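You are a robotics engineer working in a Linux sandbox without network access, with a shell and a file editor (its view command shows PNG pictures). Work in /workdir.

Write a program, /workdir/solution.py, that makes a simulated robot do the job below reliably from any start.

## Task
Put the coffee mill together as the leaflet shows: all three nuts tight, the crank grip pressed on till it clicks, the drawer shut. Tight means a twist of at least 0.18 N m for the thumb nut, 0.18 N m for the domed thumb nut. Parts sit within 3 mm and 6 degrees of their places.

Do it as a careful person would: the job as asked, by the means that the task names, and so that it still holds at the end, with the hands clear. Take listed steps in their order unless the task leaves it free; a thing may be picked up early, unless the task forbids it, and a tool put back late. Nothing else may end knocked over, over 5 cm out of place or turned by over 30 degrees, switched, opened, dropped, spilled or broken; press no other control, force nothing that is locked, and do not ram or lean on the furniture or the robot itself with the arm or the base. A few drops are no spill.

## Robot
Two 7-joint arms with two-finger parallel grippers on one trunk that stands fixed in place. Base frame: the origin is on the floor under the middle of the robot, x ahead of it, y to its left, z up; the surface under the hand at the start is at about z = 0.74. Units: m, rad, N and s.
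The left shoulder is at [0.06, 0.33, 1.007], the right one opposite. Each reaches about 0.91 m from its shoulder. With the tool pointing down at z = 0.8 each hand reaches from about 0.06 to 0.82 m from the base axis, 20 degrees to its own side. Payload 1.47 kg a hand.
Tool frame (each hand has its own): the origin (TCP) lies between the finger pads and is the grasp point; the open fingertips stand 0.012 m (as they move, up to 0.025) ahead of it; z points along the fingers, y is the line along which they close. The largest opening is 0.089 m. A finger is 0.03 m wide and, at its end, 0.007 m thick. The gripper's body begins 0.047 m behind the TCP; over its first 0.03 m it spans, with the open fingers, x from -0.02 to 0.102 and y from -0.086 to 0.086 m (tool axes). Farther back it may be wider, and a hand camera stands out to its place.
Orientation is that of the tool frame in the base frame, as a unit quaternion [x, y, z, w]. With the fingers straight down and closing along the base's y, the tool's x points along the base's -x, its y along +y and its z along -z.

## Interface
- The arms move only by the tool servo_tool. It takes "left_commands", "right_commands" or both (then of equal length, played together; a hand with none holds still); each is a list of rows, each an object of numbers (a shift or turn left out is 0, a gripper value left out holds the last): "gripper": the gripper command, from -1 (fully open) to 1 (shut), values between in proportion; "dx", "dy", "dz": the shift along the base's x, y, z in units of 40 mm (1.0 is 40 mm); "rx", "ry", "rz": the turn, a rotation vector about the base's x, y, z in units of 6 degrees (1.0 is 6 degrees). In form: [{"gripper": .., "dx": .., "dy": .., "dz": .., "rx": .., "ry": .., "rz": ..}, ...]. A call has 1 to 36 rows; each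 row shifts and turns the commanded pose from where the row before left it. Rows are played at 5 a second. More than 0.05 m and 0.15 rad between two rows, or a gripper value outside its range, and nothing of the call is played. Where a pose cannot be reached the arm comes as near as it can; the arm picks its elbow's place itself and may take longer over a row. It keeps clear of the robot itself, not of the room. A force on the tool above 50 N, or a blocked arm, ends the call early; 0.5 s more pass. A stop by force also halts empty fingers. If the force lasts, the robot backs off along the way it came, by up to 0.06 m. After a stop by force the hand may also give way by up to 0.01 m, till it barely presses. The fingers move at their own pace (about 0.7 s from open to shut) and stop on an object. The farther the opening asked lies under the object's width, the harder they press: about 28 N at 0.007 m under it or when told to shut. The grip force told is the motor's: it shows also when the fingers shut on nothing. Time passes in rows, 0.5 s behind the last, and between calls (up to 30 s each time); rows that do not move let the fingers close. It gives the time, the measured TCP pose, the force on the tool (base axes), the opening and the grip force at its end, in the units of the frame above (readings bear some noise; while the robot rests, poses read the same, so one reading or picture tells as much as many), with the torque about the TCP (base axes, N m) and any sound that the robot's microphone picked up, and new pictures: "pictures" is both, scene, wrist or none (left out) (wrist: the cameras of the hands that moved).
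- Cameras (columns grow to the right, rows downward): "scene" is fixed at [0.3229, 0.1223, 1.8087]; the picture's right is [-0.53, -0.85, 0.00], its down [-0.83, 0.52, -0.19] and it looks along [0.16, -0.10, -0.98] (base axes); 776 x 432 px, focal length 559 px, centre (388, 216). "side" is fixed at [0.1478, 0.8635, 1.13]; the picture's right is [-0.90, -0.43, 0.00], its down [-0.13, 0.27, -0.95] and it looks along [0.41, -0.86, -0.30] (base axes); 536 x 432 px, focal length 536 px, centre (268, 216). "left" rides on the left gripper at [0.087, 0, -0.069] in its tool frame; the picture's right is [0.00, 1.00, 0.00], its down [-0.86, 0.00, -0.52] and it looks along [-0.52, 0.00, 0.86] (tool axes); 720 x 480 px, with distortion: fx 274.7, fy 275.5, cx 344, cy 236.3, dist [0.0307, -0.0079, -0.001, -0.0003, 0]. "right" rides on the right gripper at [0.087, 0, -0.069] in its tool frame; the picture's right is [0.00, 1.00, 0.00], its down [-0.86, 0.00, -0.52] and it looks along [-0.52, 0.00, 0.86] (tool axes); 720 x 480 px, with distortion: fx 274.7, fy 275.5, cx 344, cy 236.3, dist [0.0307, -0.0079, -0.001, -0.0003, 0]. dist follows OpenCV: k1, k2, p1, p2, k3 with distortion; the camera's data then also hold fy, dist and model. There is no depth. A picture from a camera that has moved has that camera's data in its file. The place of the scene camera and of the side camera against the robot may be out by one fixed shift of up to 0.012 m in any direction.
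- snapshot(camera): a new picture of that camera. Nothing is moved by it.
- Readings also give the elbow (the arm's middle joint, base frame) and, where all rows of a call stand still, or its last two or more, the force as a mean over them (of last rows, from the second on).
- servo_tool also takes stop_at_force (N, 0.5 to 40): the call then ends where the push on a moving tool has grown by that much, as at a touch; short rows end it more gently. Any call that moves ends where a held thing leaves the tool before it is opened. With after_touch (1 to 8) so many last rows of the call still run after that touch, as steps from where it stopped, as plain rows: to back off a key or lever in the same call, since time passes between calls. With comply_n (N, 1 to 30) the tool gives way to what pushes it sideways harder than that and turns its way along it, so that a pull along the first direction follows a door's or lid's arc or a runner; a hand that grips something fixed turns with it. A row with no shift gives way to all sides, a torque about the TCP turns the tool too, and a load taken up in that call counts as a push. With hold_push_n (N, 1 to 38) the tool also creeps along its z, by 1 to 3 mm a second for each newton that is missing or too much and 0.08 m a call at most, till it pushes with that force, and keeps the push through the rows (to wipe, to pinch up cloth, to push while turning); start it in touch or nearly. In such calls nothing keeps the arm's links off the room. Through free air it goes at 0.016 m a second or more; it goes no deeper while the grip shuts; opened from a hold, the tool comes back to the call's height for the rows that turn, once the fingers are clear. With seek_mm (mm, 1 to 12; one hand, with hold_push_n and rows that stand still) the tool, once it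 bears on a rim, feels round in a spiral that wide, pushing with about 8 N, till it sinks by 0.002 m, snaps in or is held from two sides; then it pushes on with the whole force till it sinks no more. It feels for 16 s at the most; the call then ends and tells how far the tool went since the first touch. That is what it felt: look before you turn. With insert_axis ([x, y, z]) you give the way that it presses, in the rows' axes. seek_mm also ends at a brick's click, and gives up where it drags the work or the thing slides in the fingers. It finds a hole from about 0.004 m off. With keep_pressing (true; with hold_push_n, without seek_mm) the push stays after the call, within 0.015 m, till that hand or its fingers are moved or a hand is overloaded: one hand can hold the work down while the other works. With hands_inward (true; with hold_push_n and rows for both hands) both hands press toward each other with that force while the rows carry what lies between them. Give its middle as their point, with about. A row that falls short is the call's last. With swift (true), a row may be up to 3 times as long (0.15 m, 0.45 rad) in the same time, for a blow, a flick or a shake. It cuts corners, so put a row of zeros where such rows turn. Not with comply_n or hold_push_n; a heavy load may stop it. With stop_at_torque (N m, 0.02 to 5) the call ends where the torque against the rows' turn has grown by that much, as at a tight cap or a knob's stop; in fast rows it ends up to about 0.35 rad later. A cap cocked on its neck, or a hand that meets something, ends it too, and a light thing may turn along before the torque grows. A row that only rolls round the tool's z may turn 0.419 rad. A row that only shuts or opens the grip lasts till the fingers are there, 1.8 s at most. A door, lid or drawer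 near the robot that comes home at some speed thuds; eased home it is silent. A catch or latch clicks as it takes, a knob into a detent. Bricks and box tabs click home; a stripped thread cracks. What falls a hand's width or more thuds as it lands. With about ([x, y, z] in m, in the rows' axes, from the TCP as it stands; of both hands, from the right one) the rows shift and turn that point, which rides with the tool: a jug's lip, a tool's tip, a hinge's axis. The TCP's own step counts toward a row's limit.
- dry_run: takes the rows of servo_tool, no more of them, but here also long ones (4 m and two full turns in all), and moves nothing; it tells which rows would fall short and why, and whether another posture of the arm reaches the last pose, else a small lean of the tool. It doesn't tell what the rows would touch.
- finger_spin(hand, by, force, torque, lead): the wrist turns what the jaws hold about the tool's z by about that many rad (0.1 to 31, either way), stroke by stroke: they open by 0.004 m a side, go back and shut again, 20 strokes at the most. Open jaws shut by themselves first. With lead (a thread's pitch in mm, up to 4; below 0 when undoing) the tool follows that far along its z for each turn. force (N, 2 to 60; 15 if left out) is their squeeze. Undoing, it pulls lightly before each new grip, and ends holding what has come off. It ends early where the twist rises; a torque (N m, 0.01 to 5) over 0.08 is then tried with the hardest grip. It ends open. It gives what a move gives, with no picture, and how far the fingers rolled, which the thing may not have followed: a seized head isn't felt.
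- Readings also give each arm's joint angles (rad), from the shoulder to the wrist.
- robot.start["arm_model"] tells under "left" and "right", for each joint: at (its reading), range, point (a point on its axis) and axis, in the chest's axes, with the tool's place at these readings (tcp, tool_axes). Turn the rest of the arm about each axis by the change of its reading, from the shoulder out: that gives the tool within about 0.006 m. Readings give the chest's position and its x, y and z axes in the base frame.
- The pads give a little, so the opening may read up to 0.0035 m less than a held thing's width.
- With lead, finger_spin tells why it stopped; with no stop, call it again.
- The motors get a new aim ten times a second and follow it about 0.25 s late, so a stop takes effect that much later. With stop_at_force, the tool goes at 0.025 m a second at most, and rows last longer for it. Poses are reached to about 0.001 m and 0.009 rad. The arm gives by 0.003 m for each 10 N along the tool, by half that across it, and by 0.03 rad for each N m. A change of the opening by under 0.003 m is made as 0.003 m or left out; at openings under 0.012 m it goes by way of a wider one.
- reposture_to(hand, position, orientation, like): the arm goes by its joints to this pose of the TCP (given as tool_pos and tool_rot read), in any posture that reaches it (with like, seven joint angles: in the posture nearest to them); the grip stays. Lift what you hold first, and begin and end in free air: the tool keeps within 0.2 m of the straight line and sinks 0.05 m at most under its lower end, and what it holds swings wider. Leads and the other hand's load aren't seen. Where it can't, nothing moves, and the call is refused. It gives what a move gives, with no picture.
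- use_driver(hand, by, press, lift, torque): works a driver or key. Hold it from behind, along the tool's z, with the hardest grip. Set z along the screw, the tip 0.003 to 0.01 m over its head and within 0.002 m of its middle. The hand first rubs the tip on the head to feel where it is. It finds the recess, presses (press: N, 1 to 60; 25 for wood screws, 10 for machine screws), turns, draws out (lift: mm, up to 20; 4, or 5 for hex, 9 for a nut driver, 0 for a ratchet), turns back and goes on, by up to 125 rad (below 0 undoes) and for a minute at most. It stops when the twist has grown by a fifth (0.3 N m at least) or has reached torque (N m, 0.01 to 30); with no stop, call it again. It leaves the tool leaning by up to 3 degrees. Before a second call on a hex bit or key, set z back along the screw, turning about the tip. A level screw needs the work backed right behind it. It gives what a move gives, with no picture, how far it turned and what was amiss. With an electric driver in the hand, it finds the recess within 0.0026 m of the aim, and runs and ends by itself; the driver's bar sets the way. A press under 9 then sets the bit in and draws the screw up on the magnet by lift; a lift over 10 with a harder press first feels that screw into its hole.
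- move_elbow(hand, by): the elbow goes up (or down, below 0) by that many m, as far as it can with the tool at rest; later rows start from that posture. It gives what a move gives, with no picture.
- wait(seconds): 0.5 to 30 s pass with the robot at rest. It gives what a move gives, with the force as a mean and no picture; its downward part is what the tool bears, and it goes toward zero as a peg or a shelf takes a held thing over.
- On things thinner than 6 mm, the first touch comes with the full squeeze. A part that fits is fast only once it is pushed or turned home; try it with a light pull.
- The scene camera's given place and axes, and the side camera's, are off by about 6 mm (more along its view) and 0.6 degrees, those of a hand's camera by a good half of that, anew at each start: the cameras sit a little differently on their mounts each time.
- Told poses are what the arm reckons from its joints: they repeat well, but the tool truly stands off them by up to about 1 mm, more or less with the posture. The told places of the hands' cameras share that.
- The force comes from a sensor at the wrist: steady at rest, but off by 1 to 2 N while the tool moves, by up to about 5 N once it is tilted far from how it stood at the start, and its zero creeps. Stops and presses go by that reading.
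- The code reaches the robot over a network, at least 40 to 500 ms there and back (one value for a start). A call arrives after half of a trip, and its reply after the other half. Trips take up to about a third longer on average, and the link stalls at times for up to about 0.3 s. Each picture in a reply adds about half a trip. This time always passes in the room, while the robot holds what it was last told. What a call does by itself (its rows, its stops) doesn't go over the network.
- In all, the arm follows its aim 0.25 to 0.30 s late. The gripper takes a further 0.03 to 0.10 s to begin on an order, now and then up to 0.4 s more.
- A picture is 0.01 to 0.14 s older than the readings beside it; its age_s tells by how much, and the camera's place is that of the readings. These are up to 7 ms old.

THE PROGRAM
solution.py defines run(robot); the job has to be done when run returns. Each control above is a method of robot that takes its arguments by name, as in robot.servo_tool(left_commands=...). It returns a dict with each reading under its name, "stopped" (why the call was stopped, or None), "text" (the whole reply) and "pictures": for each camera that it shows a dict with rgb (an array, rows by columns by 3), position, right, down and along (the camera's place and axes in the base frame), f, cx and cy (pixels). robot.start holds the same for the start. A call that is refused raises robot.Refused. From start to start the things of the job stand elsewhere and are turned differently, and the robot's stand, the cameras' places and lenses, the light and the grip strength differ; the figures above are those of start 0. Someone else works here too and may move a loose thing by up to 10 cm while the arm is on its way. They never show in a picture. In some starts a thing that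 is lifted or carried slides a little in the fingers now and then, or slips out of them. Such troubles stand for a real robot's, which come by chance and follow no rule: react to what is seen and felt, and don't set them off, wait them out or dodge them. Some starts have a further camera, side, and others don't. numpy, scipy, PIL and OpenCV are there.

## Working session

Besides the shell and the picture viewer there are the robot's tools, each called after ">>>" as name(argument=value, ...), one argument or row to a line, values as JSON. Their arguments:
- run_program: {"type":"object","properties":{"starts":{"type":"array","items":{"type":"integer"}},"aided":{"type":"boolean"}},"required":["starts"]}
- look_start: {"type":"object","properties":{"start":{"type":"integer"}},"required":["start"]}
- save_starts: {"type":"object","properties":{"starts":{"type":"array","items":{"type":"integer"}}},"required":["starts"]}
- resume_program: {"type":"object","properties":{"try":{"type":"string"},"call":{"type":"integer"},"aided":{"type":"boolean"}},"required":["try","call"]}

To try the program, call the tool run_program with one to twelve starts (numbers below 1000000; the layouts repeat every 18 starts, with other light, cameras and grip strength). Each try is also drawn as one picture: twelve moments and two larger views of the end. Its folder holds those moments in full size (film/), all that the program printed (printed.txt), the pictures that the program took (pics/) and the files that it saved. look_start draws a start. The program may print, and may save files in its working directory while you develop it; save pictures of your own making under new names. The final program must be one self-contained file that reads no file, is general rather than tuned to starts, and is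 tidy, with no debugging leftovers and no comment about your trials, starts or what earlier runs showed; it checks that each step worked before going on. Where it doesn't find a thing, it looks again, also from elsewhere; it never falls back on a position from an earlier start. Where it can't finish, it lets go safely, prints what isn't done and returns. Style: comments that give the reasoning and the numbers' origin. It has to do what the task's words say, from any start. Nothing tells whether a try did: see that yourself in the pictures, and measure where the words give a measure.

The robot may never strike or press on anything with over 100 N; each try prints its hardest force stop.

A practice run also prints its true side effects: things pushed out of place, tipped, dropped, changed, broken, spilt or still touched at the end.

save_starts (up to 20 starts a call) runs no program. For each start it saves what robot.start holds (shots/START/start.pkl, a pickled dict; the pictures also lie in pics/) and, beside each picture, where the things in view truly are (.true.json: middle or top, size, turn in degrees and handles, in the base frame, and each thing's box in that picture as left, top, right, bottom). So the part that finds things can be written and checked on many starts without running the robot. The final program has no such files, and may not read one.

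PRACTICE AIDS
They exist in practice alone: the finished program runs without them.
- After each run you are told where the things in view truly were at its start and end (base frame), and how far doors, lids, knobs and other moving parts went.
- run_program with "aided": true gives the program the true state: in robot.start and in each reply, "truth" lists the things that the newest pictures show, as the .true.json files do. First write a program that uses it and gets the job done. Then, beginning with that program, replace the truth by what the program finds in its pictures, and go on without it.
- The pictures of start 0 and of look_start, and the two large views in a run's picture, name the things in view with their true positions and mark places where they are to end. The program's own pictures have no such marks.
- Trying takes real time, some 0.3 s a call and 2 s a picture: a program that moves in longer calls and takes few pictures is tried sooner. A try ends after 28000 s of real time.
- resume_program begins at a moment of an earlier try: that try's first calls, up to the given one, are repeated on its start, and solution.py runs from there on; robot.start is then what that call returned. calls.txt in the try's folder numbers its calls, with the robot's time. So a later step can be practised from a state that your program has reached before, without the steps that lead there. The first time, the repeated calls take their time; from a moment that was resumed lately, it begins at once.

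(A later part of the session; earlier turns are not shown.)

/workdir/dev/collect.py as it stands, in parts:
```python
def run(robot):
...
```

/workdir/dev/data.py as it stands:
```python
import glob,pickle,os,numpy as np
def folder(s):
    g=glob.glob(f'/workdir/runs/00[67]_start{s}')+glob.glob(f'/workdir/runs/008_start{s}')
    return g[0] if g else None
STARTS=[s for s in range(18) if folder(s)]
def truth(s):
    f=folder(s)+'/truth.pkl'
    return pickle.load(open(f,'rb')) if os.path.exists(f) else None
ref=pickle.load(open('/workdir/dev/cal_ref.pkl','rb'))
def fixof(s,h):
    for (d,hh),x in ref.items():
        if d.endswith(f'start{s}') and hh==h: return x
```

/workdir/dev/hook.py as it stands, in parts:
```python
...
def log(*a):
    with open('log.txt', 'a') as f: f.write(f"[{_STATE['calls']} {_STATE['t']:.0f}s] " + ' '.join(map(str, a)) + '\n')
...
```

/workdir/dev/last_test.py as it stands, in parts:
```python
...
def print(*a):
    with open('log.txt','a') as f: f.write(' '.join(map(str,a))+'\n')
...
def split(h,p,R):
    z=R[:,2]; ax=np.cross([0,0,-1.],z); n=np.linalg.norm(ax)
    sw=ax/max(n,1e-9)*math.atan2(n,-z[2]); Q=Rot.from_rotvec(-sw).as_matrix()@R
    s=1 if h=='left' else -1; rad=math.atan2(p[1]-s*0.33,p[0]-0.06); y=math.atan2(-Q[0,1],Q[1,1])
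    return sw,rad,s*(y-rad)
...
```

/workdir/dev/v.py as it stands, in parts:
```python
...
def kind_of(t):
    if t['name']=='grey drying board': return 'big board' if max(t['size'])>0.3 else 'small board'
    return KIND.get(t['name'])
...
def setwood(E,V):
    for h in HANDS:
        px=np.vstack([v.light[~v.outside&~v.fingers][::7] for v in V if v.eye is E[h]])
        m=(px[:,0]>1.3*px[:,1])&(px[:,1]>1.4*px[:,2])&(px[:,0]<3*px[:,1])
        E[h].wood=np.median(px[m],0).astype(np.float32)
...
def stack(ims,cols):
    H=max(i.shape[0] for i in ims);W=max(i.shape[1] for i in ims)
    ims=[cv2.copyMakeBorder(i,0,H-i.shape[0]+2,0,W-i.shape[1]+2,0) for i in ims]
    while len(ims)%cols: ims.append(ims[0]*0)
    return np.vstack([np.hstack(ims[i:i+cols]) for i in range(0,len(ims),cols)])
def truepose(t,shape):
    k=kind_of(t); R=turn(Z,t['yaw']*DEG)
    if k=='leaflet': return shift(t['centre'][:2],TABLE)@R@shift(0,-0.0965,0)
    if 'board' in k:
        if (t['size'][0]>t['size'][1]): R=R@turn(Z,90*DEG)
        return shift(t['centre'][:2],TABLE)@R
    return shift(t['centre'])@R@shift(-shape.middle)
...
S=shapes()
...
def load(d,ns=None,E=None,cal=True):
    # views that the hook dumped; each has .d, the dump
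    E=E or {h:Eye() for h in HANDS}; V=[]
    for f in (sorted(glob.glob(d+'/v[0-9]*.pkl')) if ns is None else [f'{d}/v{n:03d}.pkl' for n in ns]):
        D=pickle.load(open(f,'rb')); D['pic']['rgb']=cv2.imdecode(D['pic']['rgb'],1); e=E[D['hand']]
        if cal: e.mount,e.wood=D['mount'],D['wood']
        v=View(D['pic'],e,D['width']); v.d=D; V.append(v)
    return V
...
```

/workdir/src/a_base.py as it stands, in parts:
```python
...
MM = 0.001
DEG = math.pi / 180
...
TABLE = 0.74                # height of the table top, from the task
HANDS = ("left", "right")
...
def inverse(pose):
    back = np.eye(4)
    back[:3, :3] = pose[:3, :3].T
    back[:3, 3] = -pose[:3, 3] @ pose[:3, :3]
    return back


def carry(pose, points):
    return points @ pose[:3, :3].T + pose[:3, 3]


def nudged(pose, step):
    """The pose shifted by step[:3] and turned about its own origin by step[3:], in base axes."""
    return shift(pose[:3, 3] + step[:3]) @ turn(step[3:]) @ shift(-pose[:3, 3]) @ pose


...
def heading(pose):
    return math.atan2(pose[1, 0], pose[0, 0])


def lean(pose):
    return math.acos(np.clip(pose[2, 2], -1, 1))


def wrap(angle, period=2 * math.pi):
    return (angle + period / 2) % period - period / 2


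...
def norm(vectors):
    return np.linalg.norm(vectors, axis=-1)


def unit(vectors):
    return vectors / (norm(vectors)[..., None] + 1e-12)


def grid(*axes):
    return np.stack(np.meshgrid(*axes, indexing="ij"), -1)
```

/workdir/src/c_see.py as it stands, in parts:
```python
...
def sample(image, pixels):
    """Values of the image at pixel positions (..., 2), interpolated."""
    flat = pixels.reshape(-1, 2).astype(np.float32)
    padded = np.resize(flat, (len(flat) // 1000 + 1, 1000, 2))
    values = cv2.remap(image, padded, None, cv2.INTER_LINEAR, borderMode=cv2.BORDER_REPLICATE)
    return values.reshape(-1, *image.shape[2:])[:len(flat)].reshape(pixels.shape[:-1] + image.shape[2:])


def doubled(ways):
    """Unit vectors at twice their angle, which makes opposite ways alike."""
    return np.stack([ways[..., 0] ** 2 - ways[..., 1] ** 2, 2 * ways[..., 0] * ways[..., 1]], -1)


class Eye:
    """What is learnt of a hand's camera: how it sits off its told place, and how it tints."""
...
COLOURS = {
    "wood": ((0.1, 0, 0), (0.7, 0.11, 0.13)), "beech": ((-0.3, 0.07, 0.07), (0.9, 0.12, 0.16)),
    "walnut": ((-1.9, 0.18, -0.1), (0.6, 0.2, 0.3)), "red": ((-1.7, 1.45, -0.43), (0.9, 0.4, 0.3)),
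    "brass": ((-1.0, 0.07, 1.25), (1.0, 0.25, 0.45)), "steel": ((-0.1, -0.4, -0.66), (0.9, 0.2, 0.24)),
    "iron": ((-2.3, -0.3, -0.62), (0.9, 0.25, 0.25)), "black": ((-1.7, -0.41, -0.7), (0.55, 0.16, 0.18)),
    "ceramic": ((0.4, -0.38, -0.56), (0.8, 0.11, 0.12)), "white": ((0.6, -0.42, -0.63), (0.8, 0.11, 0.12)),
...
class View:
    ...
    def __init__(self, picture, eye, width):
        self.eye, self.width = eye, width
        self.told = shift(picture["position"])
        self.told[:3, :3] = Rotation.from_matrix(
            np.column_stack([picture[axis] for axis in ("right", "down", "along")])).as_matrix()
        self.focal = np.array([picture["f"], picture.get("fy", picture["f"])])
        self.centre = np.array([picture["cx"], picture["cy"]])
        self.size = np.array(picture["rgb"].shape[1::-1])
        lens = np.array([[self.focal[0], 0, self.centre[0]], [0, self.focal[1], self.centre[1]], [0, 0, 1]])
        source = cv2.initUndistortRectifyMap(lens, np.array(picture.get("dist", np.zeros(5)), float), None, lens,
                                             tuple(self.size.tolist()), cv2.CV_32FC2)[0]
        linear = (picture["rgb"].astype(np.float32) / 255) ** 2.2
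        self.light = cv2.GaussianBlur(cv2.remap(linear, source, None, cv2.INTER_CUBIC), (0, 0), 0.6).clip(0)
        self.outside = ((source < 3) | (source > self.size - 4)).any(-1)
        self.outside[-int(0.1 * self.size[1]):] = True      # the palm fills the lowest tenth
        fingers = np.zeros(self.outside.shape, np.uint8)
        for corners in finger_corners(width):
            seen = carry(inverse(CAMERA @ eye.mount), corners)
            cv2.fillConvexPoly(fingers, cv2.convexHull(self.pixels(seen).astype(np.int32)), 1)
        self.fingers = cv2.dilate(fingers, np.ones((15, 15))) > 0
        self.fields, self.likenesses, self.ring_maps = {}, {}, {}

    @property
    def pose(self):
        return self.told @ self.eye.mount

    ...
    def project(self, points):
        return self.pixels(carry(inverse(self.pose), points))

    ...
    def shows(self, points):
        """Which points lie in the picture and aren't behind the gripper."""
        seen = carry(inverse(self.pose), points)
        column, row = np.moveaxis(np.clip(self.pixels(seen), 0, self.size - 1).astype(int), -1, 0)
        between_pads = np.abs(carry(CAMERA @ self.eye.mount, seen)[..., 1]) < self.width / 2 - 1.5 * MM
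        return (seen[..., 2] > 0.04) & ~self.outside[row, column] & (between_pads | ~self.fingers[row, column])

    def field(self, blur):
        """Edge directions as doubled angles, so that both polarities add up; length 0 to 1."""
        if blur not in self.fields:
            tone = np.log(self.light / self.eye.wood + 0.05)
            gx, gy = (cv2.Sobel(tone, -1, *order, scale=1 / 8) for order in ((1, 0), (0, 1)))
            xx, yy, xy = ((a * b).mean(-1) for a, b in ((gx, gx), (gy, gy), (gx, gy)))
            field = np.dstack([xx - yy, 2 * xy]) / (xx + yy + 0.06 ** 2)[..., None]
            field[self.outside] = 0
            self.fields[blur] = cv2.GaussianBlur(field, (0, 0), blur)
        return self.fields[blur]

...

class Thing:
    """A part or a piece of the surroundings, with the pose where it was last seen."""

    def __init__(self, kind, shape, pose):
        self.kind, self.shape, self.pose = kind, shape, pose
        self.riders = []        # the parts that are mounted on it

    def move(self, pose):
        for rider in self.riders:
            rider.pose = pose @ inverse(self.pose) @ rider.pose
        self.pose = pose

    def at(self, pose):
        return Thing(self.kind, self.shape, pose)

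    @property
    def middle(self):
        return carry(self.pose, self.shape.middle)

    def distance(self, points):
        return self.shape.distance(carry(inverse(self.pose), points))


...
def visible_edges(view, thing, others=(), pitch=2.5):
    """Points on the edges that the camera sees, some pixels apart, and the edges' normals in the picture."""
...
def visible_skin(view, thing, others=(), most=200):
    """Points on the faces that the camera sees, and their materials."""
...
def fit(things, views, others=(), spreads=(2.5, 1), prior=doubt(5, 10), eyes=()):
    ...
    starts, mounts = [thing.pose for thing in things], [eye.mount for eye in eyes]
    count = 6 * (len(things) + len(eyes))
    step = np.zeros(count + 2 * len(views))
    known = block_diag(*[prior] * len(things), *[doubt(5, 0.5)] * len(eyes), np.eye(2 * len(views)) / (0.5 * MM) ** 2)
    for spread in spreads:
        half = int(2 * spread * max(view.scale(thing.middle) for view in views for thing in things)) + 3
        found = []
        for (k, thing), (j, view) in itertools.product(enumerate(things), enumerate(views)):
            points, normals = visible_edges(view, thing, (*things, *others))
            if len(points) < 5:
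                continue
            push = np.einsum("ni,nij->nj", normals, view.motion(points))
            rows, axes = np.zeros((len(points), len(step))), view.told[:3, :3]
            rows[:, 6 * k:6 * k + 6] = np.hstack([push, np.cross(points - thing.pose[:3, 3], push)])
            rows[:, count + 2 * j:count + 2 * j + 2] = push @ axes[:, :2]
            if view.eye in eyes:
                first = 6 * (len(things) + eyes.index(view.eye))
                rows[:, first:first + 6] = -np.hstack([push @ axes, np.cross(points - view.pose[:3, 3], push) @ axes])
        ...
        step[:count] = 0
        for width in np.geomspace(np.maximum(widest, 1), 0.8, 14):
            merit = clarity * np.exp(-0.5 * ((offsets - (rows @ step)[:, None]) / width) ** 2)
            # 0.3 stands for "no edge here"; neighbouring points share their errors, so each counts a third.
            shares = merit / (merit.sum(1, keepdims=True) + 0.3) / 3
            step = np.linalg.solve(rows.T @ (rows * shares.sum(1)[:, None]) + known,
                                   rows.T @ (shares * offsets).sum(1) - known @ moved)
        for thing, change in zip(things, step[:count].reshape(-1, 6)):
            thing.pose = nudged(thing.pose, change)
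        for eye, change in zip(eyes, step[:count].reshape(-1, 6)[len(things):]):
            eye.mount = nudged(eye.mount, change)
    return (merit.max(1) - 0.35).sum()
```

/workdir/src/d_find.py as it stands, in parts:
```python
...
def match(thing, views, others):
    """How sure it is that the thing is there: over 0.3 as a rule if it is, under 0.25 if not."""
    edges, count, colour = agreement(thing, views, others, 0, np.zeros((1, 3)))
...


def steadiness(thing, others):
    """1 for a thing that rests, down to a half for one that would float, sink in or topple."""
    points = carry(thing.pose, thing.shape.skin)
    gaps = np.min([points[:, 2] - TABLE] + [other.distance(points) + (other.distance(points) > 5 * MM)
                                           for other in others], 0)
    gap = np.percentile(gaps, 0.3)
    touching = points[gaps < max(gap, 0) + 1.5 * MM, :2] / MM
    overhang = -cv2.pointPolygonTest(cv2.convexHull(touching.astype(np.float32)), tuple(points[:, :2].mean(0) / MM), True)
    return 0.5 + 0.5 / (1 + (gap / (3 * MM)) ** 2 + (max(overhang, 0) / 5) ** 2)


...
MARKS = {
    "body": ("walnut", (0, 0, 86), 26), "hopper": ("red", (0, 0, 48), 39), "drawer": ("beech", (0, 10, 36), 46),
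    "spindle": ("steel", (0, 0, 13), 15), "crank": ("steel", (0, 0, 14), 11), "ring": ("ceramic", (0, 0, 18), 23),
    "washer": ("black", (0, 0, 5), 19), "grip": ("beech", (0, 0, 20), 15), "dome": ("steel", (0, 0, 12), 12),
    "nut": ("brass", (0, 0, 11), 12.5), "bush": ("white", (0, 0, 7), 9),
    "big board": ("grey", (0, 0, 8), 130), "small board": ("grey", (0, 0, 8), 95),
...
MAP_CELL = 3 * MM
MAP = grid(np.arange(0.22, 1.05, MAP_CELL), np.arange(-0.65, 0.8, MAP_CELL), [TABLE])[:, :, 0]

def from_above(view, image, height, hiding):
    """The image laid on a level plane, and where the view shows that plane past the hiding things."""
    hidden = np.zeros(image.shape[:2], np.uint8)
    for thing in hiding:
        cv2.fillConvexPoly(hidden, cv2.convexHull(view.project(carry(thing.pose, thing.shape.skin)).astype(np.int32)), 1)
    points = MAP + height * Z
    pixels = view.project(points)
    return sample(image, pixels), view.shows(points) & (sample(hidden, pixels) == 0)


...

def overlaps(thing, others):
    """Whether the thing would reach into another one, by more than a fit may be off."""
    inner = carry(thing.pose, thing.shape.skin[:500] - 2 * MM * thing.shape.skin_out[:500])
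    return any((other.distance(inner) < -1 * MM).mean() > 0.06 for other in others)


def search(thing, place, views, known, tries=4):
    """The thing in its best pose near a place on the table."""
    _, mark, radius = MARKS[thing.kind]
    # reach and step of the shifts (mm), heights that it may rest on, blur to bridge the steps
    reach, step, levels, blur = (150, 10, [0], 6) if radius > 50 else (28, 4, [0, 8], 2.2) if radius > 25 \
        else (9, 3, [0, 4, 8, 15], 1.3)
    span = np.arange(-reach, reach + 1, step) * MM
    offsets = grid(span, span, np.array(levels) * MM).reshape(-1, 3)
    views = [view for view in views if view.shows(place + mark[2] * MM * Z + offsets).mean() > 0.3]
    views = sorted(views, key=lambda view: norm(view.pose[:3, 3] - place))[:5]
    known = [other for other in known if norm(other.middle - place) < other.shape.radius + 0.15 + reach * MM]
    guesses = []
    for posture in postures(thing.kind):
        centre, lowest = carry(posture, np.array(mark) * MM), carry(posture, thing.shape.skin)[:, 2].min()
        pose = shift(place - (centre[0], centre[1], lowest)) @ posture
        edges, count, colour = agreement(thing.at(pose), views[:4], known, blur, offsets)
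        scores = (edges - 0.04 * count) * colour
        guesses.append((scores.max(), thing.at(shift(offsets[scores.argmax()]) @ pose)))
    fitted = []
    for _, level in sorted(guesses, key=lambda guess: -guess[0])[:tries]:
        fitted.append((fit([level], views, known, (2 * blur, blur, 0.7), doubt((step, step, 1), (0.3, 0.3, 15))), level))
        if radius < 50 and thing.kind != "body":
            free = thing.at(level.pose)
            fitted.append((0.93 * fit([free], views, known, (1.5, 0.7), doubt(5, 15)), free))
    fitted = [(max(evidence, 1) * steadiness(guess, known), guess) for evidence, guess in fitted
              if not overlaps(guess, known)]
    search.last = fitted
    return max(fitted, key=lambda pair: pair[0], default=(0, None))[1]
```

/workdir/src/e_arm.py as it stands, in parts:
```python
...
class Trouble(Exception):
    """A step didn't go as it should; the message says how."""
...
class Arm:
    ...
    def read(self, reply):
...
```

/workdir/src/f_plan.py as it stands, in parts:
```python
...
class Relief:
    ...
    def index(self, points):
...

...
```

View /workdir/view/a.png

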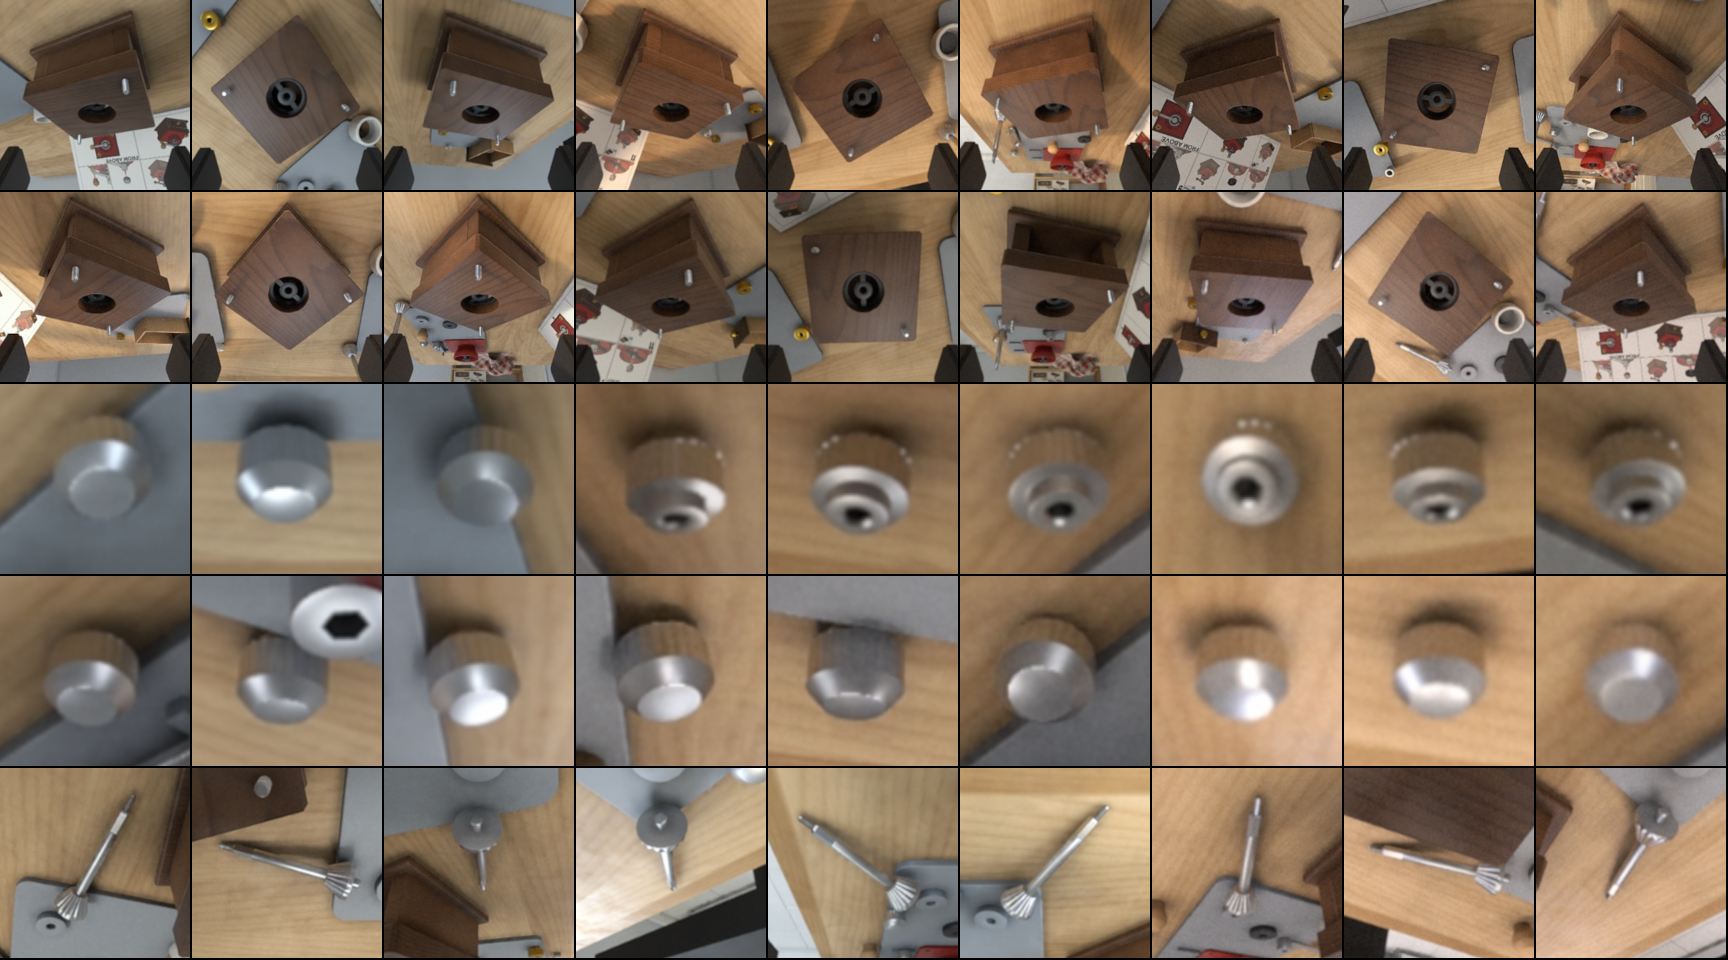

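```bash
cd /workdir; python - <<'E'
p='/workdir/src/c_see.py'; s=open(p).read()
s=s.replace("        self.fields, self.likenesses, self.ring_maps = {}, {}, {}\n","")
old=s[s.index("    def field(self, blur):"):s.index("class Thing:")]
new='''    @functools.lru_cache(14)
    def field(self, blur):
        """Edge directions as doubled angles, so that both polarities add up; length 0 to 1."""
        tone = cv2.log(self.light / self.eye.wood + 0.05)
        gx, gy = (cv2.Sobel(tone, -1, *order, scale=1 / 8) for order in ((1, 0), (0, 1)))
        xx, yy, xy = (cv2.transform(a * b, np.full((1, 3), 1 / 3)) for a, b in ((gx, gx), (gy, gy), (gx, gy)))
        field = np.dstack([xx - yy, 2 * xy]) / (xx + yy + 0.06 ** 2)[..., None]     # 6 % a pixel is half an edge
        field[self.outside] = 0
        return cv2.GaussianBlur(field, (0, 0), blur)

    @functools.lru_cache(8)
    def rings(self, radius):
        """How well the edges round each pixel run in a ring of about that many pixels."""
        span = np.arange(-int(1.6 * radius), int(1.6 * radius) + 1)
        way = grid(span, span)[..., ::-1]
        ring = np.exp(-0.5 * ((norm(way) / radius - 1.05) / 0.2) ** 2)
        kernel = doubled(unit(way)) * ring[..., None] / ring.sum()
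        return sum(cv2.filter2D(self.field(0.7)[..., k], -1, kernel[..., k]) for k in (0, 1))

    @functools.lru_cache(20)
    def likeness(self, material):
        """How much each pixel looks like the material, from 0 to 1."""
        mixes = np.array([[1 / 3, 1 / 3, 1 / 3], [1, -1, 0], [0, 1, -1]])
        usual, spread = np.array(COLOURS[material])
        off = cv2.transform(cv2.log(self.light / self.eye.wood + 0.02), np.c_[mixes, -usual] / spread[:, None])
        return 1 / (1 + cv2.transform(off ** 2, np.full((1, 3), 1 / 6)) ** 2)


'''
s=s.replace(old,new)
s=s.replace('''            points, normals = visible_edges(view, thing, (*things, *others))
            if len(points) < 5:''','''            points, normals = map(np.vstack, zip(*(visible_edges(view, part, (*things, *thing.riders, *others))
                                                   for part in (thing, *thing.riders))))
            if len(points) < 5:''')
s=s.replace("            thing.pose = nudged(thing.pose, change)","            thing.move(nudged(thing.pose, change))")
open(p,'w').write(s)
p='/workdir/src/d_find.py'; s=open(p).read()
old=s[s.index("def from_above"):s.index("def overlaps")]
new='''def from_above(view, height, hiding):
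    """The pixels of the map's places at a height, and which of them the view shows past the hiding things."""
    hidden = np.zeros(view.outside.shape, np.uint8)
    for thing in hiding:
        cv2.fillConvexPoly(hidden, cv2.convexHull(view.project(carry(thing.pose, thing.shape.skin)).astype(np.int32)), 1)
    pixels = view.project(MAP + height * Z)
    return pixels, view.shows(MAP + height * Z) & (sample(hidden, pixels) == 0)


def roundness(view, points, radius):
    """How well the edges round each point run in a ring of that radius."""
    sizes = radius * view.focal[0] / carry(inverse(view.pose), points)[:, 2].clip(0.08, 0.8)
    steps = np.rint(np.log(sizes) / math.log(1.25)).astype(int)
    result = np.zeros(len(points))
    for step in np.unique(steps):
        result[steps == step] = sample(view.rings(1.25 ** step), view.project(points[steps == step]))
    return result


def likely_places(kind, views, known, count, floor=TABLE):
    """The places at the floor's height where most views show the kind's patch."""
    material, mark, radius = MARKS[kind]
    hiding = [thing for thing in known if "board" not in thing.kind or "board" in kind]
    heights = floor - TABLE + mark[2] * MM + np.array([0, 8] if radius < 50 else [0]) * MM      # also on a board
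    colour, ring, seen = np.zeros((3, len(heights), *MAP.shape[:2]))
    for view, (k, height) in itertools.product(views, enumerate(heights)):
        pixels, shown = from_above(view, height, hiding)
        colour[k] += sample(view.likeness(material), pixels) * shown
        ring[k, shown] += roundness(view, MAP[shown] + height * Z, radius * MM) if radius < 50 else 1
        seen[k] += shown
    blur = 0.6 * radius * MM / MAP_CELL
    heat = (ndimage.gaussian_filter(colour / (seen + 1), (0, blur, blur)) * ring / (seen + 1)).max(0)
    peaks = np.argwhere((heat == ndimage.maximum_filter(heat, int(radius / 2.5) + 3)) & (heat > 0.1 * heat.max()))
    return MAP[tuple(peaks[np.argsort(-heat[tuple(peaks.T)])[:count]].T)] + (floor - TABLE) * Z


def wood_colour(views):
    """The colour of the table: that of the warmer of the pixels on the middle of it."""
    points = grid(np.arange(0.45, 0.72, 0.006), np.arange(-0.3, 0.6, 0.006), [TABLE]).reshape(-1, 3)
    colours = np.vstack([sample(view.light, view.project(points[view.shows(points)])) for view in views]) + 1e-3
    warmth = np.log(colours[:, 0] / colours[:, 2])
    return np.median(colours[warmth > np.percentile(warmth, (10, 85)).mean()], 0)


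'''
s=s.replace(old,new)
s=s.replace("    search.last = fitted\n","")
s=s.replace('''    return max(fitted, key=lambda pair: pair[0], default=(0, None))[1]''','''    best = max(fitted, key=lambda pair: pair[0], default=(0, None))[1]
    return (match(best, views, known), best) if best else (0, thing)


def seek(thing, views, known, count, floor=TABLE):
    """The thing at each of its likeliest places, with how well it matches there, best first."""
    found = [search(thing, place, views, known) for place in likely_places(thing.kind, views, known, count, floor)]
    return sorted(found, key=lambda pair: -pair[0]) or [(0, thing)]''')
s=s.replace('''"""The thing in its best pose near a place on the table."""''','''"""The thing in its best pose near a place that it may rest on, and how well it matches there."""''')
open(p,'w').write(s)
E
cat >> dev/v.py <<'E'
def tr_of(d): return pickle.load(open(d+'/truth.pkl','rb'))
def terr(th,T):
    c=[t for t in T if kind_of(t)==th.kind]
    if not c: return None,None
    t=min(c,key=lambda t:norm(th.middle-t['centre']))
    if th.kind=='leaflet': return t,(norm(th.pose[:2,3]-truepose(t,th.shape)[:2,3])*1000,wrap(heading(th.pose)/DEG-t['yaw'],360))
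    d=norm((th.middle-t['centre'])*(1,1,'board' not in th.kind))*1000
    if th.shape.turned:
        l=lean(th.pose)/DEG; l=min(l,180-l) if th.kind in('ring','washer','bush') else l
        return t,(d,l-t['tilt'])
    return t,(d,wrap(heading(th.pose)/DEG-t['yaw'],90 if 'board' in th.kind else 180 if th.kind=='hopper' else 360))
RUN26=sorted(glob.glob('/workdir/runs/026_*'),key=lambda d:int(d.split('start')[1]))
E
cat > /tmp/s4.py <<'E'
exec(open('/workdir/dev/v.py').read())
for d in RUN26[int(sys.argv[1])::2]:
    E={h:Eye() for h in HANDS}; V=load(d,range(12),E,False); T=tr_of(d); t0=time.time(); out=[]
    for e in E.values(): e.wood=wood_colour([v for v in V if v.eye is e])
    known=[]
    for k in ("hopper","body","big board","small board","leaflet"):
        R=seek(Thing(k,S[k],np.eye(4)),V,known,5 if k in("hopper","body") else 2); known.append(R[0][1]); e=terr(R[0][1],T)[1] or (0,0)
        nxt=max([m for m,t in R if norm(t.middle-R[0][1].middle)>0.03]+[0])
        out.append(f"{k[:3]} {R[0][0]:.2f}/{nxt:.2f} {e[0]:.0f} {e[1]:.0f}")
    pickle.dump(([(t.kind,t.pose) for t in known],{h:E[h].wood for h in HANDS}),open(d+'/big.pkl','wb'))
    print(d[-2:],' | '.join(out),round(time.time()-t0),flush=True)
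E
cat > dev/par.sh <<'E'
export OMP_NUM_THREADS=1 OPENBLAS_NUM_THREADS=1
f=$1; shift; python $f 0 "$@" > /tmp/o0.txt 2>&1 & python $f 1 "$@" > /tmp/o1.txt 2>&1; wait; cat /tmp/o0.txt /tmp/o1.txt
E
python -c "exec(open('/workdir/dev/v.py').read())"; sh dev/par.sh /tmp/s4.py
```

```text
t0 hop 0.49/0.05 5 0 | bod 0.27/0.04 5 0 | big 0.14/0.08 986 0 | sma 0.24/0.09 4 0 | lea 0.37/0.09 2 -0 45
t2 hop 0.52/0.05 2 0 | bod 0.36/0.06 4 -0 | big 0.23/0.14 731 1 | sma 0.54/0.22 471 -1 | lea 0.43/0.00 4 0 54
t5 hop 0.36/0.06 8 0 | bod 0.31/0.12 3 -1 | big 0.36/0.08 3 0 | sma 0.30/0.23 2 -0 | lea 0.39/0.13 3 -1 50
t7 hop 0.41/0.05 2 0 | bod 0.41/0.06 3 -0 | big 0.38/0.13 0 0 | sma 0.39/0.10 1 -0 | lea 0.51/0.16 5 -0 52
t9 hop 0.34/0.06 3 0 | bod 0.42/0.09 4 180 | big 0.33/0.12 4 0 | sma 0.49/0.25 2 -0 | lea 0.37/0.27 7 -1 53
14 hop 0.38/0.06 4 0 | bod 0.38/0.09 4 -0 | big 0.31/0.11 2 0 | sma 0.18/0.17 454 4 | lea 0.44/0.00 7 -0 47
t1 hop 0.34/0.06 5 -0 | bod 0.30/0.05 3 -0 | big 0.19/0.00 467 -0 | sma 0.38/0.21 483 -6 | lea 0.53/0.14 1 -0 51
t4 hop 0.40/0.04 3 -0 | bod 0.29/0.08 4 180 | big 0.16/0.07 305 -0 | sma 0.17/0.14 326 -2 | lea 0.42/0.04 10 0 50
t6 hop 0.59/0.07 2 0 | bod 0.46/0.03 3 0 | big 0.23/0.19 870 0 | sma 0.55/0.25 458 -2 | lea 0.60/0.08 2 0 51
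t8 hop 0.47/0.06 2 -0 | bod 0.28/0.08 4 -0 | big 0.24/0.19 977 0 | sma 0.44/0.24 467 8 | lea 0.43/0.24 5 -0 45
12 hop 0.48/0.05 6 -0 | bod 0.37/0.05 4 -0 | big 0.10/0.08 1047 -2 | sma 0.50/0.29 2 -0 | lea 0.43/0.08 3 -1 53
15 hop 0.55/0.07 2 -0 | bod 0.50/0.08 2 180 | big 0.29/0.17 621 -0 | sma 0.54/0.27 465 -9 | lea 0.51/0.02 4 -0 50
```

```bash
cd /workdir; cat > /tmp/s5.py <<'E'
exec(open('/workdir/dev/v.py').read())
ims=[]
for d in RUN26:
    E={h:Eye() for h in HANDS}; V=load(d,range(12),E,False); K,W=pickle.load(open(d+'/big.pkl','rb'))
    for h in HANDS: E[h].wood=W[h]
    a,n=np.zeros((2,*MAP.shape[:2]))
    for v in V:
        px,sh=from_above(v,0,[]); a+=sample(v.likeness('wood'),px)*sh; n+=sh
    m=a/(n+0.3); im=cv2.cvtColor((m*255).astype(np.uint8),cv2.COLOR_GRAY2BGR)
    w=ndimage.binary_opening(m>0.55,iterations=5); hull=cv2.convexHull(np.argwhere(w)[:,::-1].astype(np.int32)); cv2.polylines(im,[hull],True,(0,0,255),1)
    ims.append(im[::-1,::-1].copy())
cv2.imwrite('view/a.png',stack(ims,4))
E
python /tmp/s5.py
```

```text
(no output)
```

View /workdir/view/a.png

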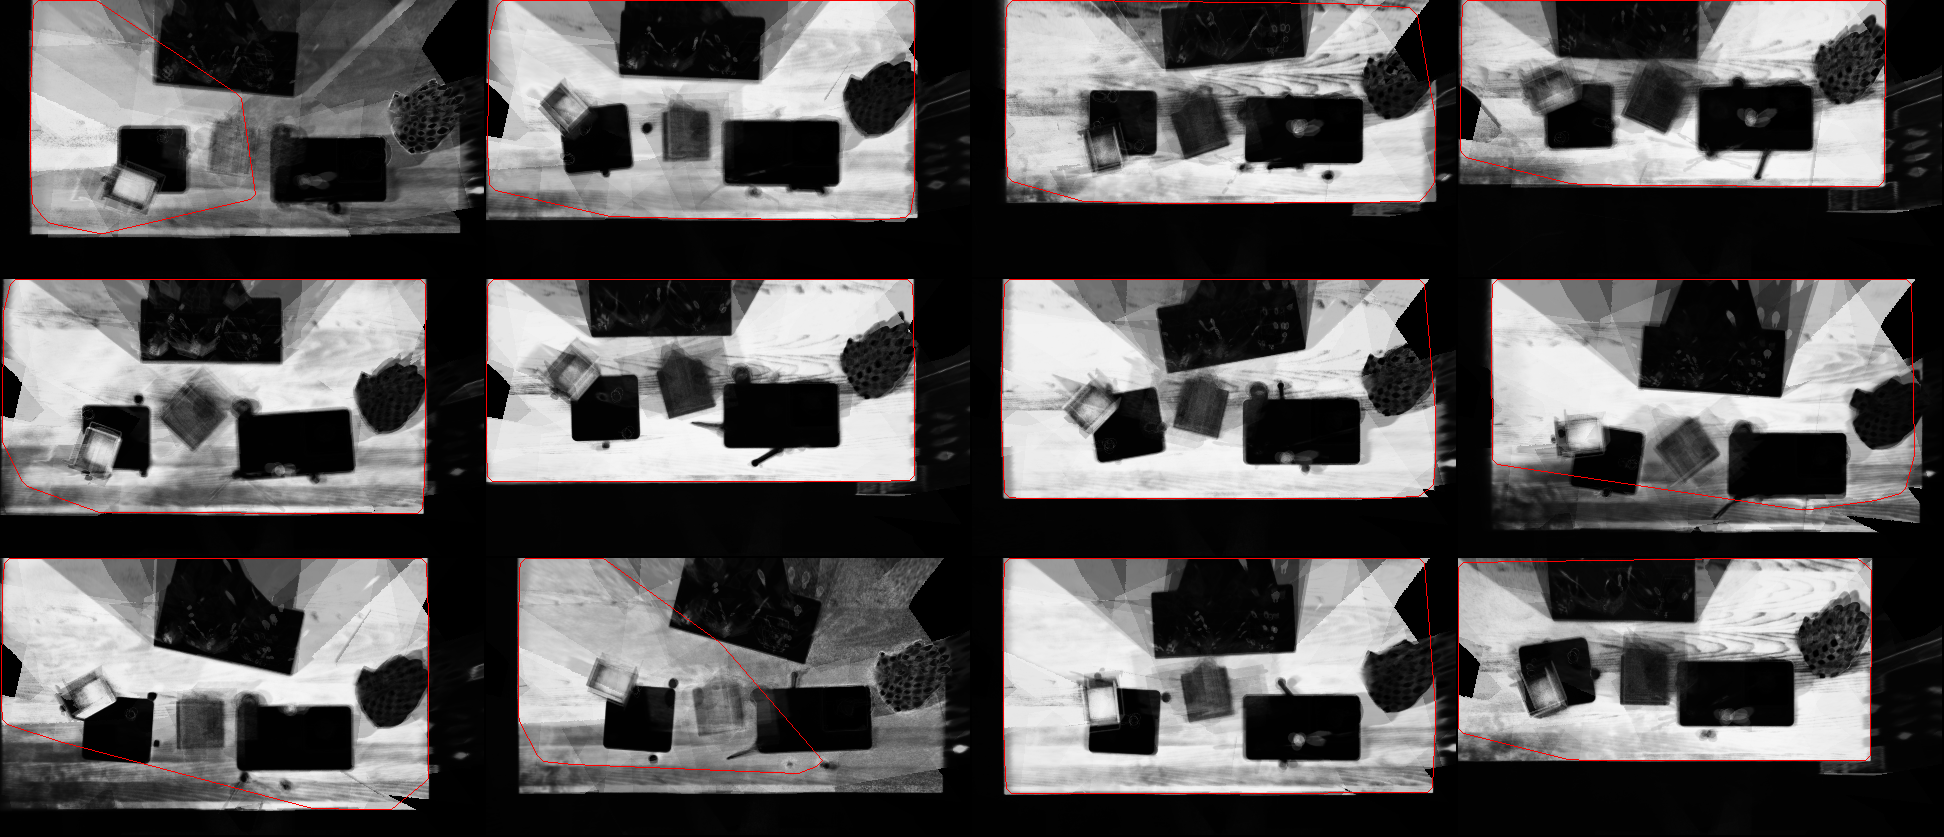

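```bash
cd /workdir; cat > /tmp/s6.py <<'E'
exec(open('/workdir/dev/v.py').read())
np.set_printoptions(precision=2,suppress=True,linewidth=170)
for d in RUN26:
    E={h:Eye() for h in HANDS}; V=load(d,range(12),E,False); setwood(E,V); o=[]
    for h in HANDS:
        views=[v for v in V if v.eye is E[h]]
        points = grid(np.arange(0.45, 0.72, 0.006), np.arange(-0.3, 0.6, 0.006), [TABLE]).reshape(-1, 3)
        c = np.vstack([sample(view.light, view.project(points[view.shows(points)])) for view in views]) + 1e-3
        w=np.log(c[:,0]/c[:,2]); f=lambda a:np.r_[np.log(a).mean(),np.log(a[0]/a[1]),np.log(a[1]/a[2])]
        o+=[f(E[h].wood),f(wood_colour(views))-f(E[h].wood),np.percentile(w,(10,30,50,70,85))]
    print(d[-2:],*o)
E
python /tmp/s6.py
```

```text
t0 [-2.3   0.61  0.79] [-0.31  0.04  0.02] [-0.02  0.46  1.28  1.42  1.53] [-1.98  0.38  0.67] [-0.68  0.25 -0.18] [-0.36 -0.25  0.86  1.06  1.21]
t1 [-1.72  0.52  0.77] [-0.14 -0.   -0.03] [-0.12  0.16  1.12  1.23  1.35] [-1.63  0.43  0.71] [-0.36  0.12  0.02] [-0.22 -0.14  0.76  1.06  1.42]
t2 [-2.32  0.67  0.93] [ 0.27 -0.01 -0.02] [0.25 1.37 1.53 1.68 1.82] [-1.95  0.63  0.89] [ 0.17 -0.01 -0.04] [0.22 0.84 1.31 1.49 1.67]
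t4 [-1.95  0.54  0.8 ] [0.49 0.01 0.03] [0.01 0.2  1.22 1.39 1.5 ] [-1.68  0.56  0.86] [ 0.31 -0.05 -0.06] [0.01 0.11 1.02 1.3  1.45]
t5 [-1.53  0.48  0.77] [-0.42  0.08  0.01] [-0.25  0.08  1.08  1.32  1.55] [-1.87  0.48  0.71] [-0.39  0.11 -0.01] [-0.21 -0.03  1.    1.27  1.55]
t6 [-1.99  0.47  0.8 ] [ 0.18 -0.02 -0.05] [-0.14  0.37  1.1   1.2   1.32] [-1.53  0.56  0.83] [ 0.05 -0.02 -0.06] [0.03 0.13 1.22 1.32 1.48]
t7 [-2.12  0.52  0.83] [-0.1   0.   -0.01] [-0.04  0.16  1.22  1.33  1.47] [-2.06  0.58  0.76] [-0.12 -0.01 -0.05] [-0.05  0.03  1.15  1.28  1.49]
t8 [-1.89  0.46  0.88] [-0.15  0.02 -0.02] [-0.19  0.9   1.2   1.31  1.4 ] [-1.72  0.46  0.78] [-0.24  0.06  0.01] [-0.19  0.23  1.09  1.27  1.41]
t9 [-1.66  0.63  0.93] [-0.53  0.09  0.03] [0.17 0.5  1.48 1.63 1.77] [-1.77  0.49  0.84] [-0.23  0.08  0.02] [-0.02  0.39  1.3   1.43  1.59]
12 [-1.56  0.49  0.71] [-0.39  0.09 -0.06] [-0.18  0.    1.03  1.19  1.31] [-1.57  0.59  0.8 ] [-0.55  0.23 -0.19] [0.04 0.13 1.02 1.38 1.56]
14 [-2.17  0.54  0.7 ] [-0.3   0.04  0.01] [-0.16  0.27  1.14  1.27  1.39] [-1.9   0.53  0.68] [-0.31  0.06  0.02] [-0.19 -0.1   1.08  1.22  1.35]
15 [-1.96  0.55  0.78] [ 0.37 -0.03  0.03] [-0.    1.13  1.24  1.36  1.51] [-1.84  0.49  0.86] [ 0.15 -0.04 -0.06] [0.02 0.5  1.09 1.27 1.46]
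```

```bash
cd /workdir; python - <<'E'
p='/workdir/src/d_find.py'; s=open(p).read()
old=s[s.index("def wood_colour"):s.index("def overlaps")]
new='''def wood_colour(views):
    """The colour of the table: it is what most of the yellower pixels on the map show."""
    points = MAP[::2, ::2].reshape(-1, 3)
    colours = np.vstack([sample(view.light, view.project(points[view.shows(points)])) for view in views]) + 1e-3
    yellow = np.log(colours[:, 1] / colours[:, 2])
    return np.median(colours[yellow > np.percentile(yellow, (10, 90)).mean()], 0)


def table_maps(views):
    """Which places of the map show bare wood, and which lie on the table at all."""
    wood, seen = np.zeros((2, *MAP.shape[:2]))
    for view in views:
        pixels, shown = from_above(view, 0, [])
        wood += sample(view.likeness("wood"), pixels) * shown
        seen += shown
    bare = ndimage.binary_opening(ndimage.median_filter(wood / (seen + 0.3), 5) > 0.35, iterations=4)
    patches, _ = ndimage.label(bare)
    large = bare & (np.bincount(patches.ravel())[patches] > 1000)
    if not large.any():
        raise Trouble("the table doesn't show")
    top = cv2.fillConvexPoly(np.zeros(bare.shape, np.uint8), cv2.convexHull(np.argwhere(large)[:, ::-1].copy()), 1)
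    return bare, top > 0


'''
s=s.replace(old,new)
s=s.replace('''def likely_places(kind, views, known, count, floor=TABLE):
    """The places at the floor's height where most views show the kind's patch."""''','''def likely_places(kind, views, known, count, region, floor):
    """The places in a region of the map, at the floor's height, where most views show the kind's patch."""''')
s=s.replace("ndimage.gaussian_filter(colour / (seen + 1), (0, blur, blur)) * ring / (seen + 1)).max(0)","ndimage.gaussian_filter(region * colour / (seen + 1), (0, blur, blur)) * ring / (seen + 1)).max(0)")
s=s.replace('''def seek(thing, views, known, count, floor=TABLE):''','''def seek(thing, views, known, count, region, floor=TABLE):''')
s=s.replace('''    found = [search(thing, place, views, known) for place in likely_places(thing.kind, views, known, count, floor)]
''','''    found = [search(thing, place, views, known) for place in likely_places(thing.kind, views, known, count, region, floor)]
''')
s=s.replace("overhang = -cv2.pointPolygonTest","overhang = -cv2.pointPolygonTest")
s=s.replace("np.argwhere(large)[:, ::-1].copy()","np.argwhere(large.T).astype(np.int32)")
open(p,'w').write(s)
E
cat > /tmp/s4.py <<'E'
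exec(open('/workdir/dev/v.py').read())
for d in RUN26[int(sys.argv[1])::2]:
    E={h:Eye() for h in HANDS}; V=load(d,range(12),E,False); T=tr_of(d); t0=time.time(); out=[]
    for e in E.values(): e.wood=wood_colour([v for v in V if v.eye is e])
    known=[]; bare,top=table_maps(V)
    for k in ("hopper","body","big board","small board","leaflet"):
        R=seek(Thing(k,S[k],np.eye(4)),V,known,4 if k in("hopper","body") else 2,top); known.append(R[0][1]); e=terr(R[0][1],T)[1] or (0,0)
        nxt=max([m for m,t in R if norm(t.middle-R[0][1].middle)>0.03]+[0])
        out.append(f"{k[:3]} {R[0][0]:.2f}/{nxt:.2f} {e[0]:.0f} {e[1]:.0f}")
    pickle.dump(([(t.kind,t.pose) for t in known],{h:E[h].wood for h in HANDS},bare,top),open(d+'/big.pkl','wb'))
    print(d[-2:],' | '.join(out),round(time.time()-t0),'front',MAP[top[:,250]][0,0,0].round(3),flush=True)
E
sh dev/par.sh /tmp/s4.py
```

```text
t0 hop 0.50/0.05 5 0 | bod 0.32/0.07 5 0 | big 0.36/0.06 1 0 | sma 0.26/0.19 3 0 | lea 0.12/0.05 133 -29 44 front 0.34
t2 hop 0.52/0.05 2 0 | bod 0.34/0.06 4 180 | big 0.58/0.17 1 0 | sma 0.36/0.28 2 -1 | lea 0.45/0.00 4 0 42 front 0.439
t5 hop 0.36/0.06 8 0 | bod 0.34/0.11 3 -1 | big 0.40/0.09 3 0 | sma 0.29/0.28 2 -0 | lea 0.25/0.12 593 -1 41 front 0.343
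t7 hop 0.41/0.05 2 0 | bod 0.41/0.06 3 -0 | big 0.39/0.00 0 0 | sma 0.39/0.23 1 -0 | lea 0.51/0.16 5 -0 44 front 0.388
t9 hop 0.34/0.05 3 0 | bod 0.46/0.10 4 180 | big 0.34/0.13 4 0 | sma 0.58/0.26 2 -0 | lea 0.31/0.27 94 -0 41 front 0.292
14 hop 0.38/0.06 4 0 | bod 0.39/0.10 3 180 | big 0.32/0.17 2 0 | sma 0.49/0.19 2 0 | lea 0.47/0.09 7 -0 44 front 0.34
t1 hop 0.34/0.04 5 -0 | bod 0.29/0.05 3 180 | big 0.21/0.00 443 -3 | sma 0.41/0.31 483 -6 | lea 0.09/0.08 379 -5 45 front 0.391
t4 hop 0.43/0.05 3 -0 | bod 0.28/0.10 4 180 | big 0.42/0.25 1 -0 | sma 0.31/0.17 5 -1 | lea 0.45/0.03 10 0 43 front 0.49
t6 hop 0.60/0.07 2 0 | bod 0.47/0.00 3 0 | big 0.60/0.26 1 1 | sma 0.59/0.19 1 -0 | lea 0.61/0.05 2 0 42 front 0.439
t8 hop 0.48/0.06 2 -0 | bod 0.30/0.09 4 -0 | big 0.42/0.13 1 -0 | sma 0.25/0.14 3 -0 | lea 0.48/0.23 5 -0 42 front 0.292
12 hop 0.49/0.05 6 -0 | bod 0.42/0.06 4 -0 | big 0.51/0.12 1 0 | sma 0.52/0.26 2 -0 | lea 0.59/0.00 3 -1 41 front 0.343
15 hop 0.56/0.07 2 -0 | bod 0.49/0.09 2 180 | big 0.52/0.20 2 -0 | sma 0.38/0.21 3 -1 | lea 0.53/0.05 4 -0 44 front 0.439
```

```bash
cd /workdir; cat > /tmp/s7.py <<'E'
exec(open('/workdir/dev/v.py').read())
np.set_printoptions(precision=2,suppress=True,linewidth=170)
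import cProfile,pstats
for s in (0,1,5,9):
    d=f'/workdir/runs/026_start{s}'
    E={h:Eye() for h in HANDS}; V=load(d,range(12),E,False); T=tr_of(d); K,W,bare,top=pickle.load(open(d+'/big.pkl','rb'))
    for h in HANDS: E[h].wood=W[h]
    known=[Thing(k,S[k],p) for k,p in K[:2]]
    for k in ('leaflet','big board'):
        t=[t for t in T if kind_of(t)==k][0]; th=Thing(k,S[k],truepose(t,S[k]))
        print(s,k,carry(th.pose,np.array(MARKS[k][1])*MM)[:2],likely_places(k,V,known,4,top,TABLE)[:,:2].ravel(),[len(visible_edges(v,th)[0]) for v in V],round(match(th,V,known),2))
    print([np.log(np.median(np.vstack([sample(v.light/v.eye.wood,v.project(visible_skin(v,x)[0])) for v in V if len(visible_skin(v,x)[0])]),0)) for x in [Thing('leaflet',S['leaflet'],truepose([t for t in T if kind_of(t)=='leaflet'][0],S['leaflet']))]])
cProfile.run("seek(Thing('body',S['body'],np.eye(4)),V,known[:1],4,top);seek(th,V,known,2,top)",'/tmp/prof'); pstats.Stats('/tmp/prof').sort_stats('cumtime').print_stats(16)
E
OMP_NUM_THREADS=1 python /tmp/s7.py | grep -v '^$' | cut -c1-170 | sed 's#/workdir/src/##'
```

```text
0 leaflet [0.81 0.12] [ 1.05  0.18  0.52 -0.12  0.44  0.63  0.59 -0.52] [93, 39, 143, 0, 103, 223, 110, 77, 77, 0, 130, 210] 0.44
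0 big board [ 0.54 -0.18] [ 0.54 -0.12  0.57  0.33  0.92  0.15  0.67 -0.53] [0, 0, 169, 274, 224, 281, 418, 474, 237, 510, 307, 245] 0.27
[array([0.52, 0.95, 1.6 ], dtype=float32)]
1 leaflet [0.85 0.19] [ 1.05  0.18  0.56 -0.03  1.05  0.8   0.51  0.8 ] [86, 50, 142, 0, 109, 206, 86, 56, 62, 0, 148, 201] 0.45
1 big board [ 0.59 -0.09] [ 0.58 -0.03  0.99  0.21  0.61  0.44  0.96  0.8 ] [10, 0, 288, 335, 298, 313, 460, 391, 445, 423, 365, 395] 0.29
[array([0.5 , 0.92, 1.57], dtype=float32)]
5 leaflet [0.83 0.17] [ 1.05  0.16  1.05  0.71  1.05  0.8   0.55 -0.01] [81, 49, 146, 0, 110, 210, 89, 58, 74, 0, 139, 204] 0.39
5 big board [ 0.55 -0.09] [ 0.55 -0.02  0.56  0.41  0.92  0.09  1.02  0.12] [0, 0, 281, 392, 333, 310, 332, 410, 442, 483, 395, 339] 0.26
[array([0.76, 1.14, 1.72], dtype=float32)]
9 leaflet [0.77 0.12] [ 0.95  0.15  1.05  0.5   0.5   0.4   0.55 -0.42] [105, 43, 138, 8, 99, 207, 122, 92, 92, 0, 94, 233] 0.45
9 big board [ 0.51 -0.08] [ 0.51 -0.01  0.52  0.43  0.85  0.04  0.65 -0.41] [0, 0, 266, 365, 337, 326, 225, 325, 435, 471, 425, 309] 0.27
[array([0.56, 0.99, 1.67], dtype=float32)]
Wed Dec 30 03:45:55 2026    /tmp/prof
         1037672 function calls (1037664 primitive calls) in 26.376 seconds
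   Ordered by: cumulative time
   List reduced from 286 to 16 due to restriction <16>
   ncalls  tottime  percall  cumtime  percall filename:lineno(function)
        1    0.000    0.000   26.376   26.376 {built-in method builtins.exec}
        1    0.000    0.000   26.376   26.376 <string>:1(<module>)
        2    0.000    0.000   26.376   13.188 d_find.py:179(seek)
        6    0.018    0.003   23.937    3.989 d_find.py:149(search)
      366    0.140    0.000   20.307    0.055 d_find.py:5(agreement)
     3672    2.646    0.001   10.684    0.003 d_find.py:11(looked_up)
     1731    0.619    0.000    8.784    0.005 c_see.py:176(visible_edges)
     3138    2.141    0.001    8.193    0.003 c_see.py:160(in_sight)
     9157    5.828    0.001    5.828    0.001 c_see.py:84(pixels)
     4334    0.015    0.000    4.960    0.001 c_see.py:153(distance)
     4334    1.712    0.000    3.797    0.001 b_shapes.py:99(distance)
       24    0.316    0.013    3.535    0.147 c_see.py:221(fit)
     4492    0.088    0.000    2.732    0.001 c_see.py:19(sample)
        2    0.067    0.033    2.439    1.219 d_find.py:102(likely_places)
      648    0.002    0.000    2.191    0.003 c_see.py:236(<genexpr>)
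     4492    2.104    0.000    2.104    0.000 {remap}
```

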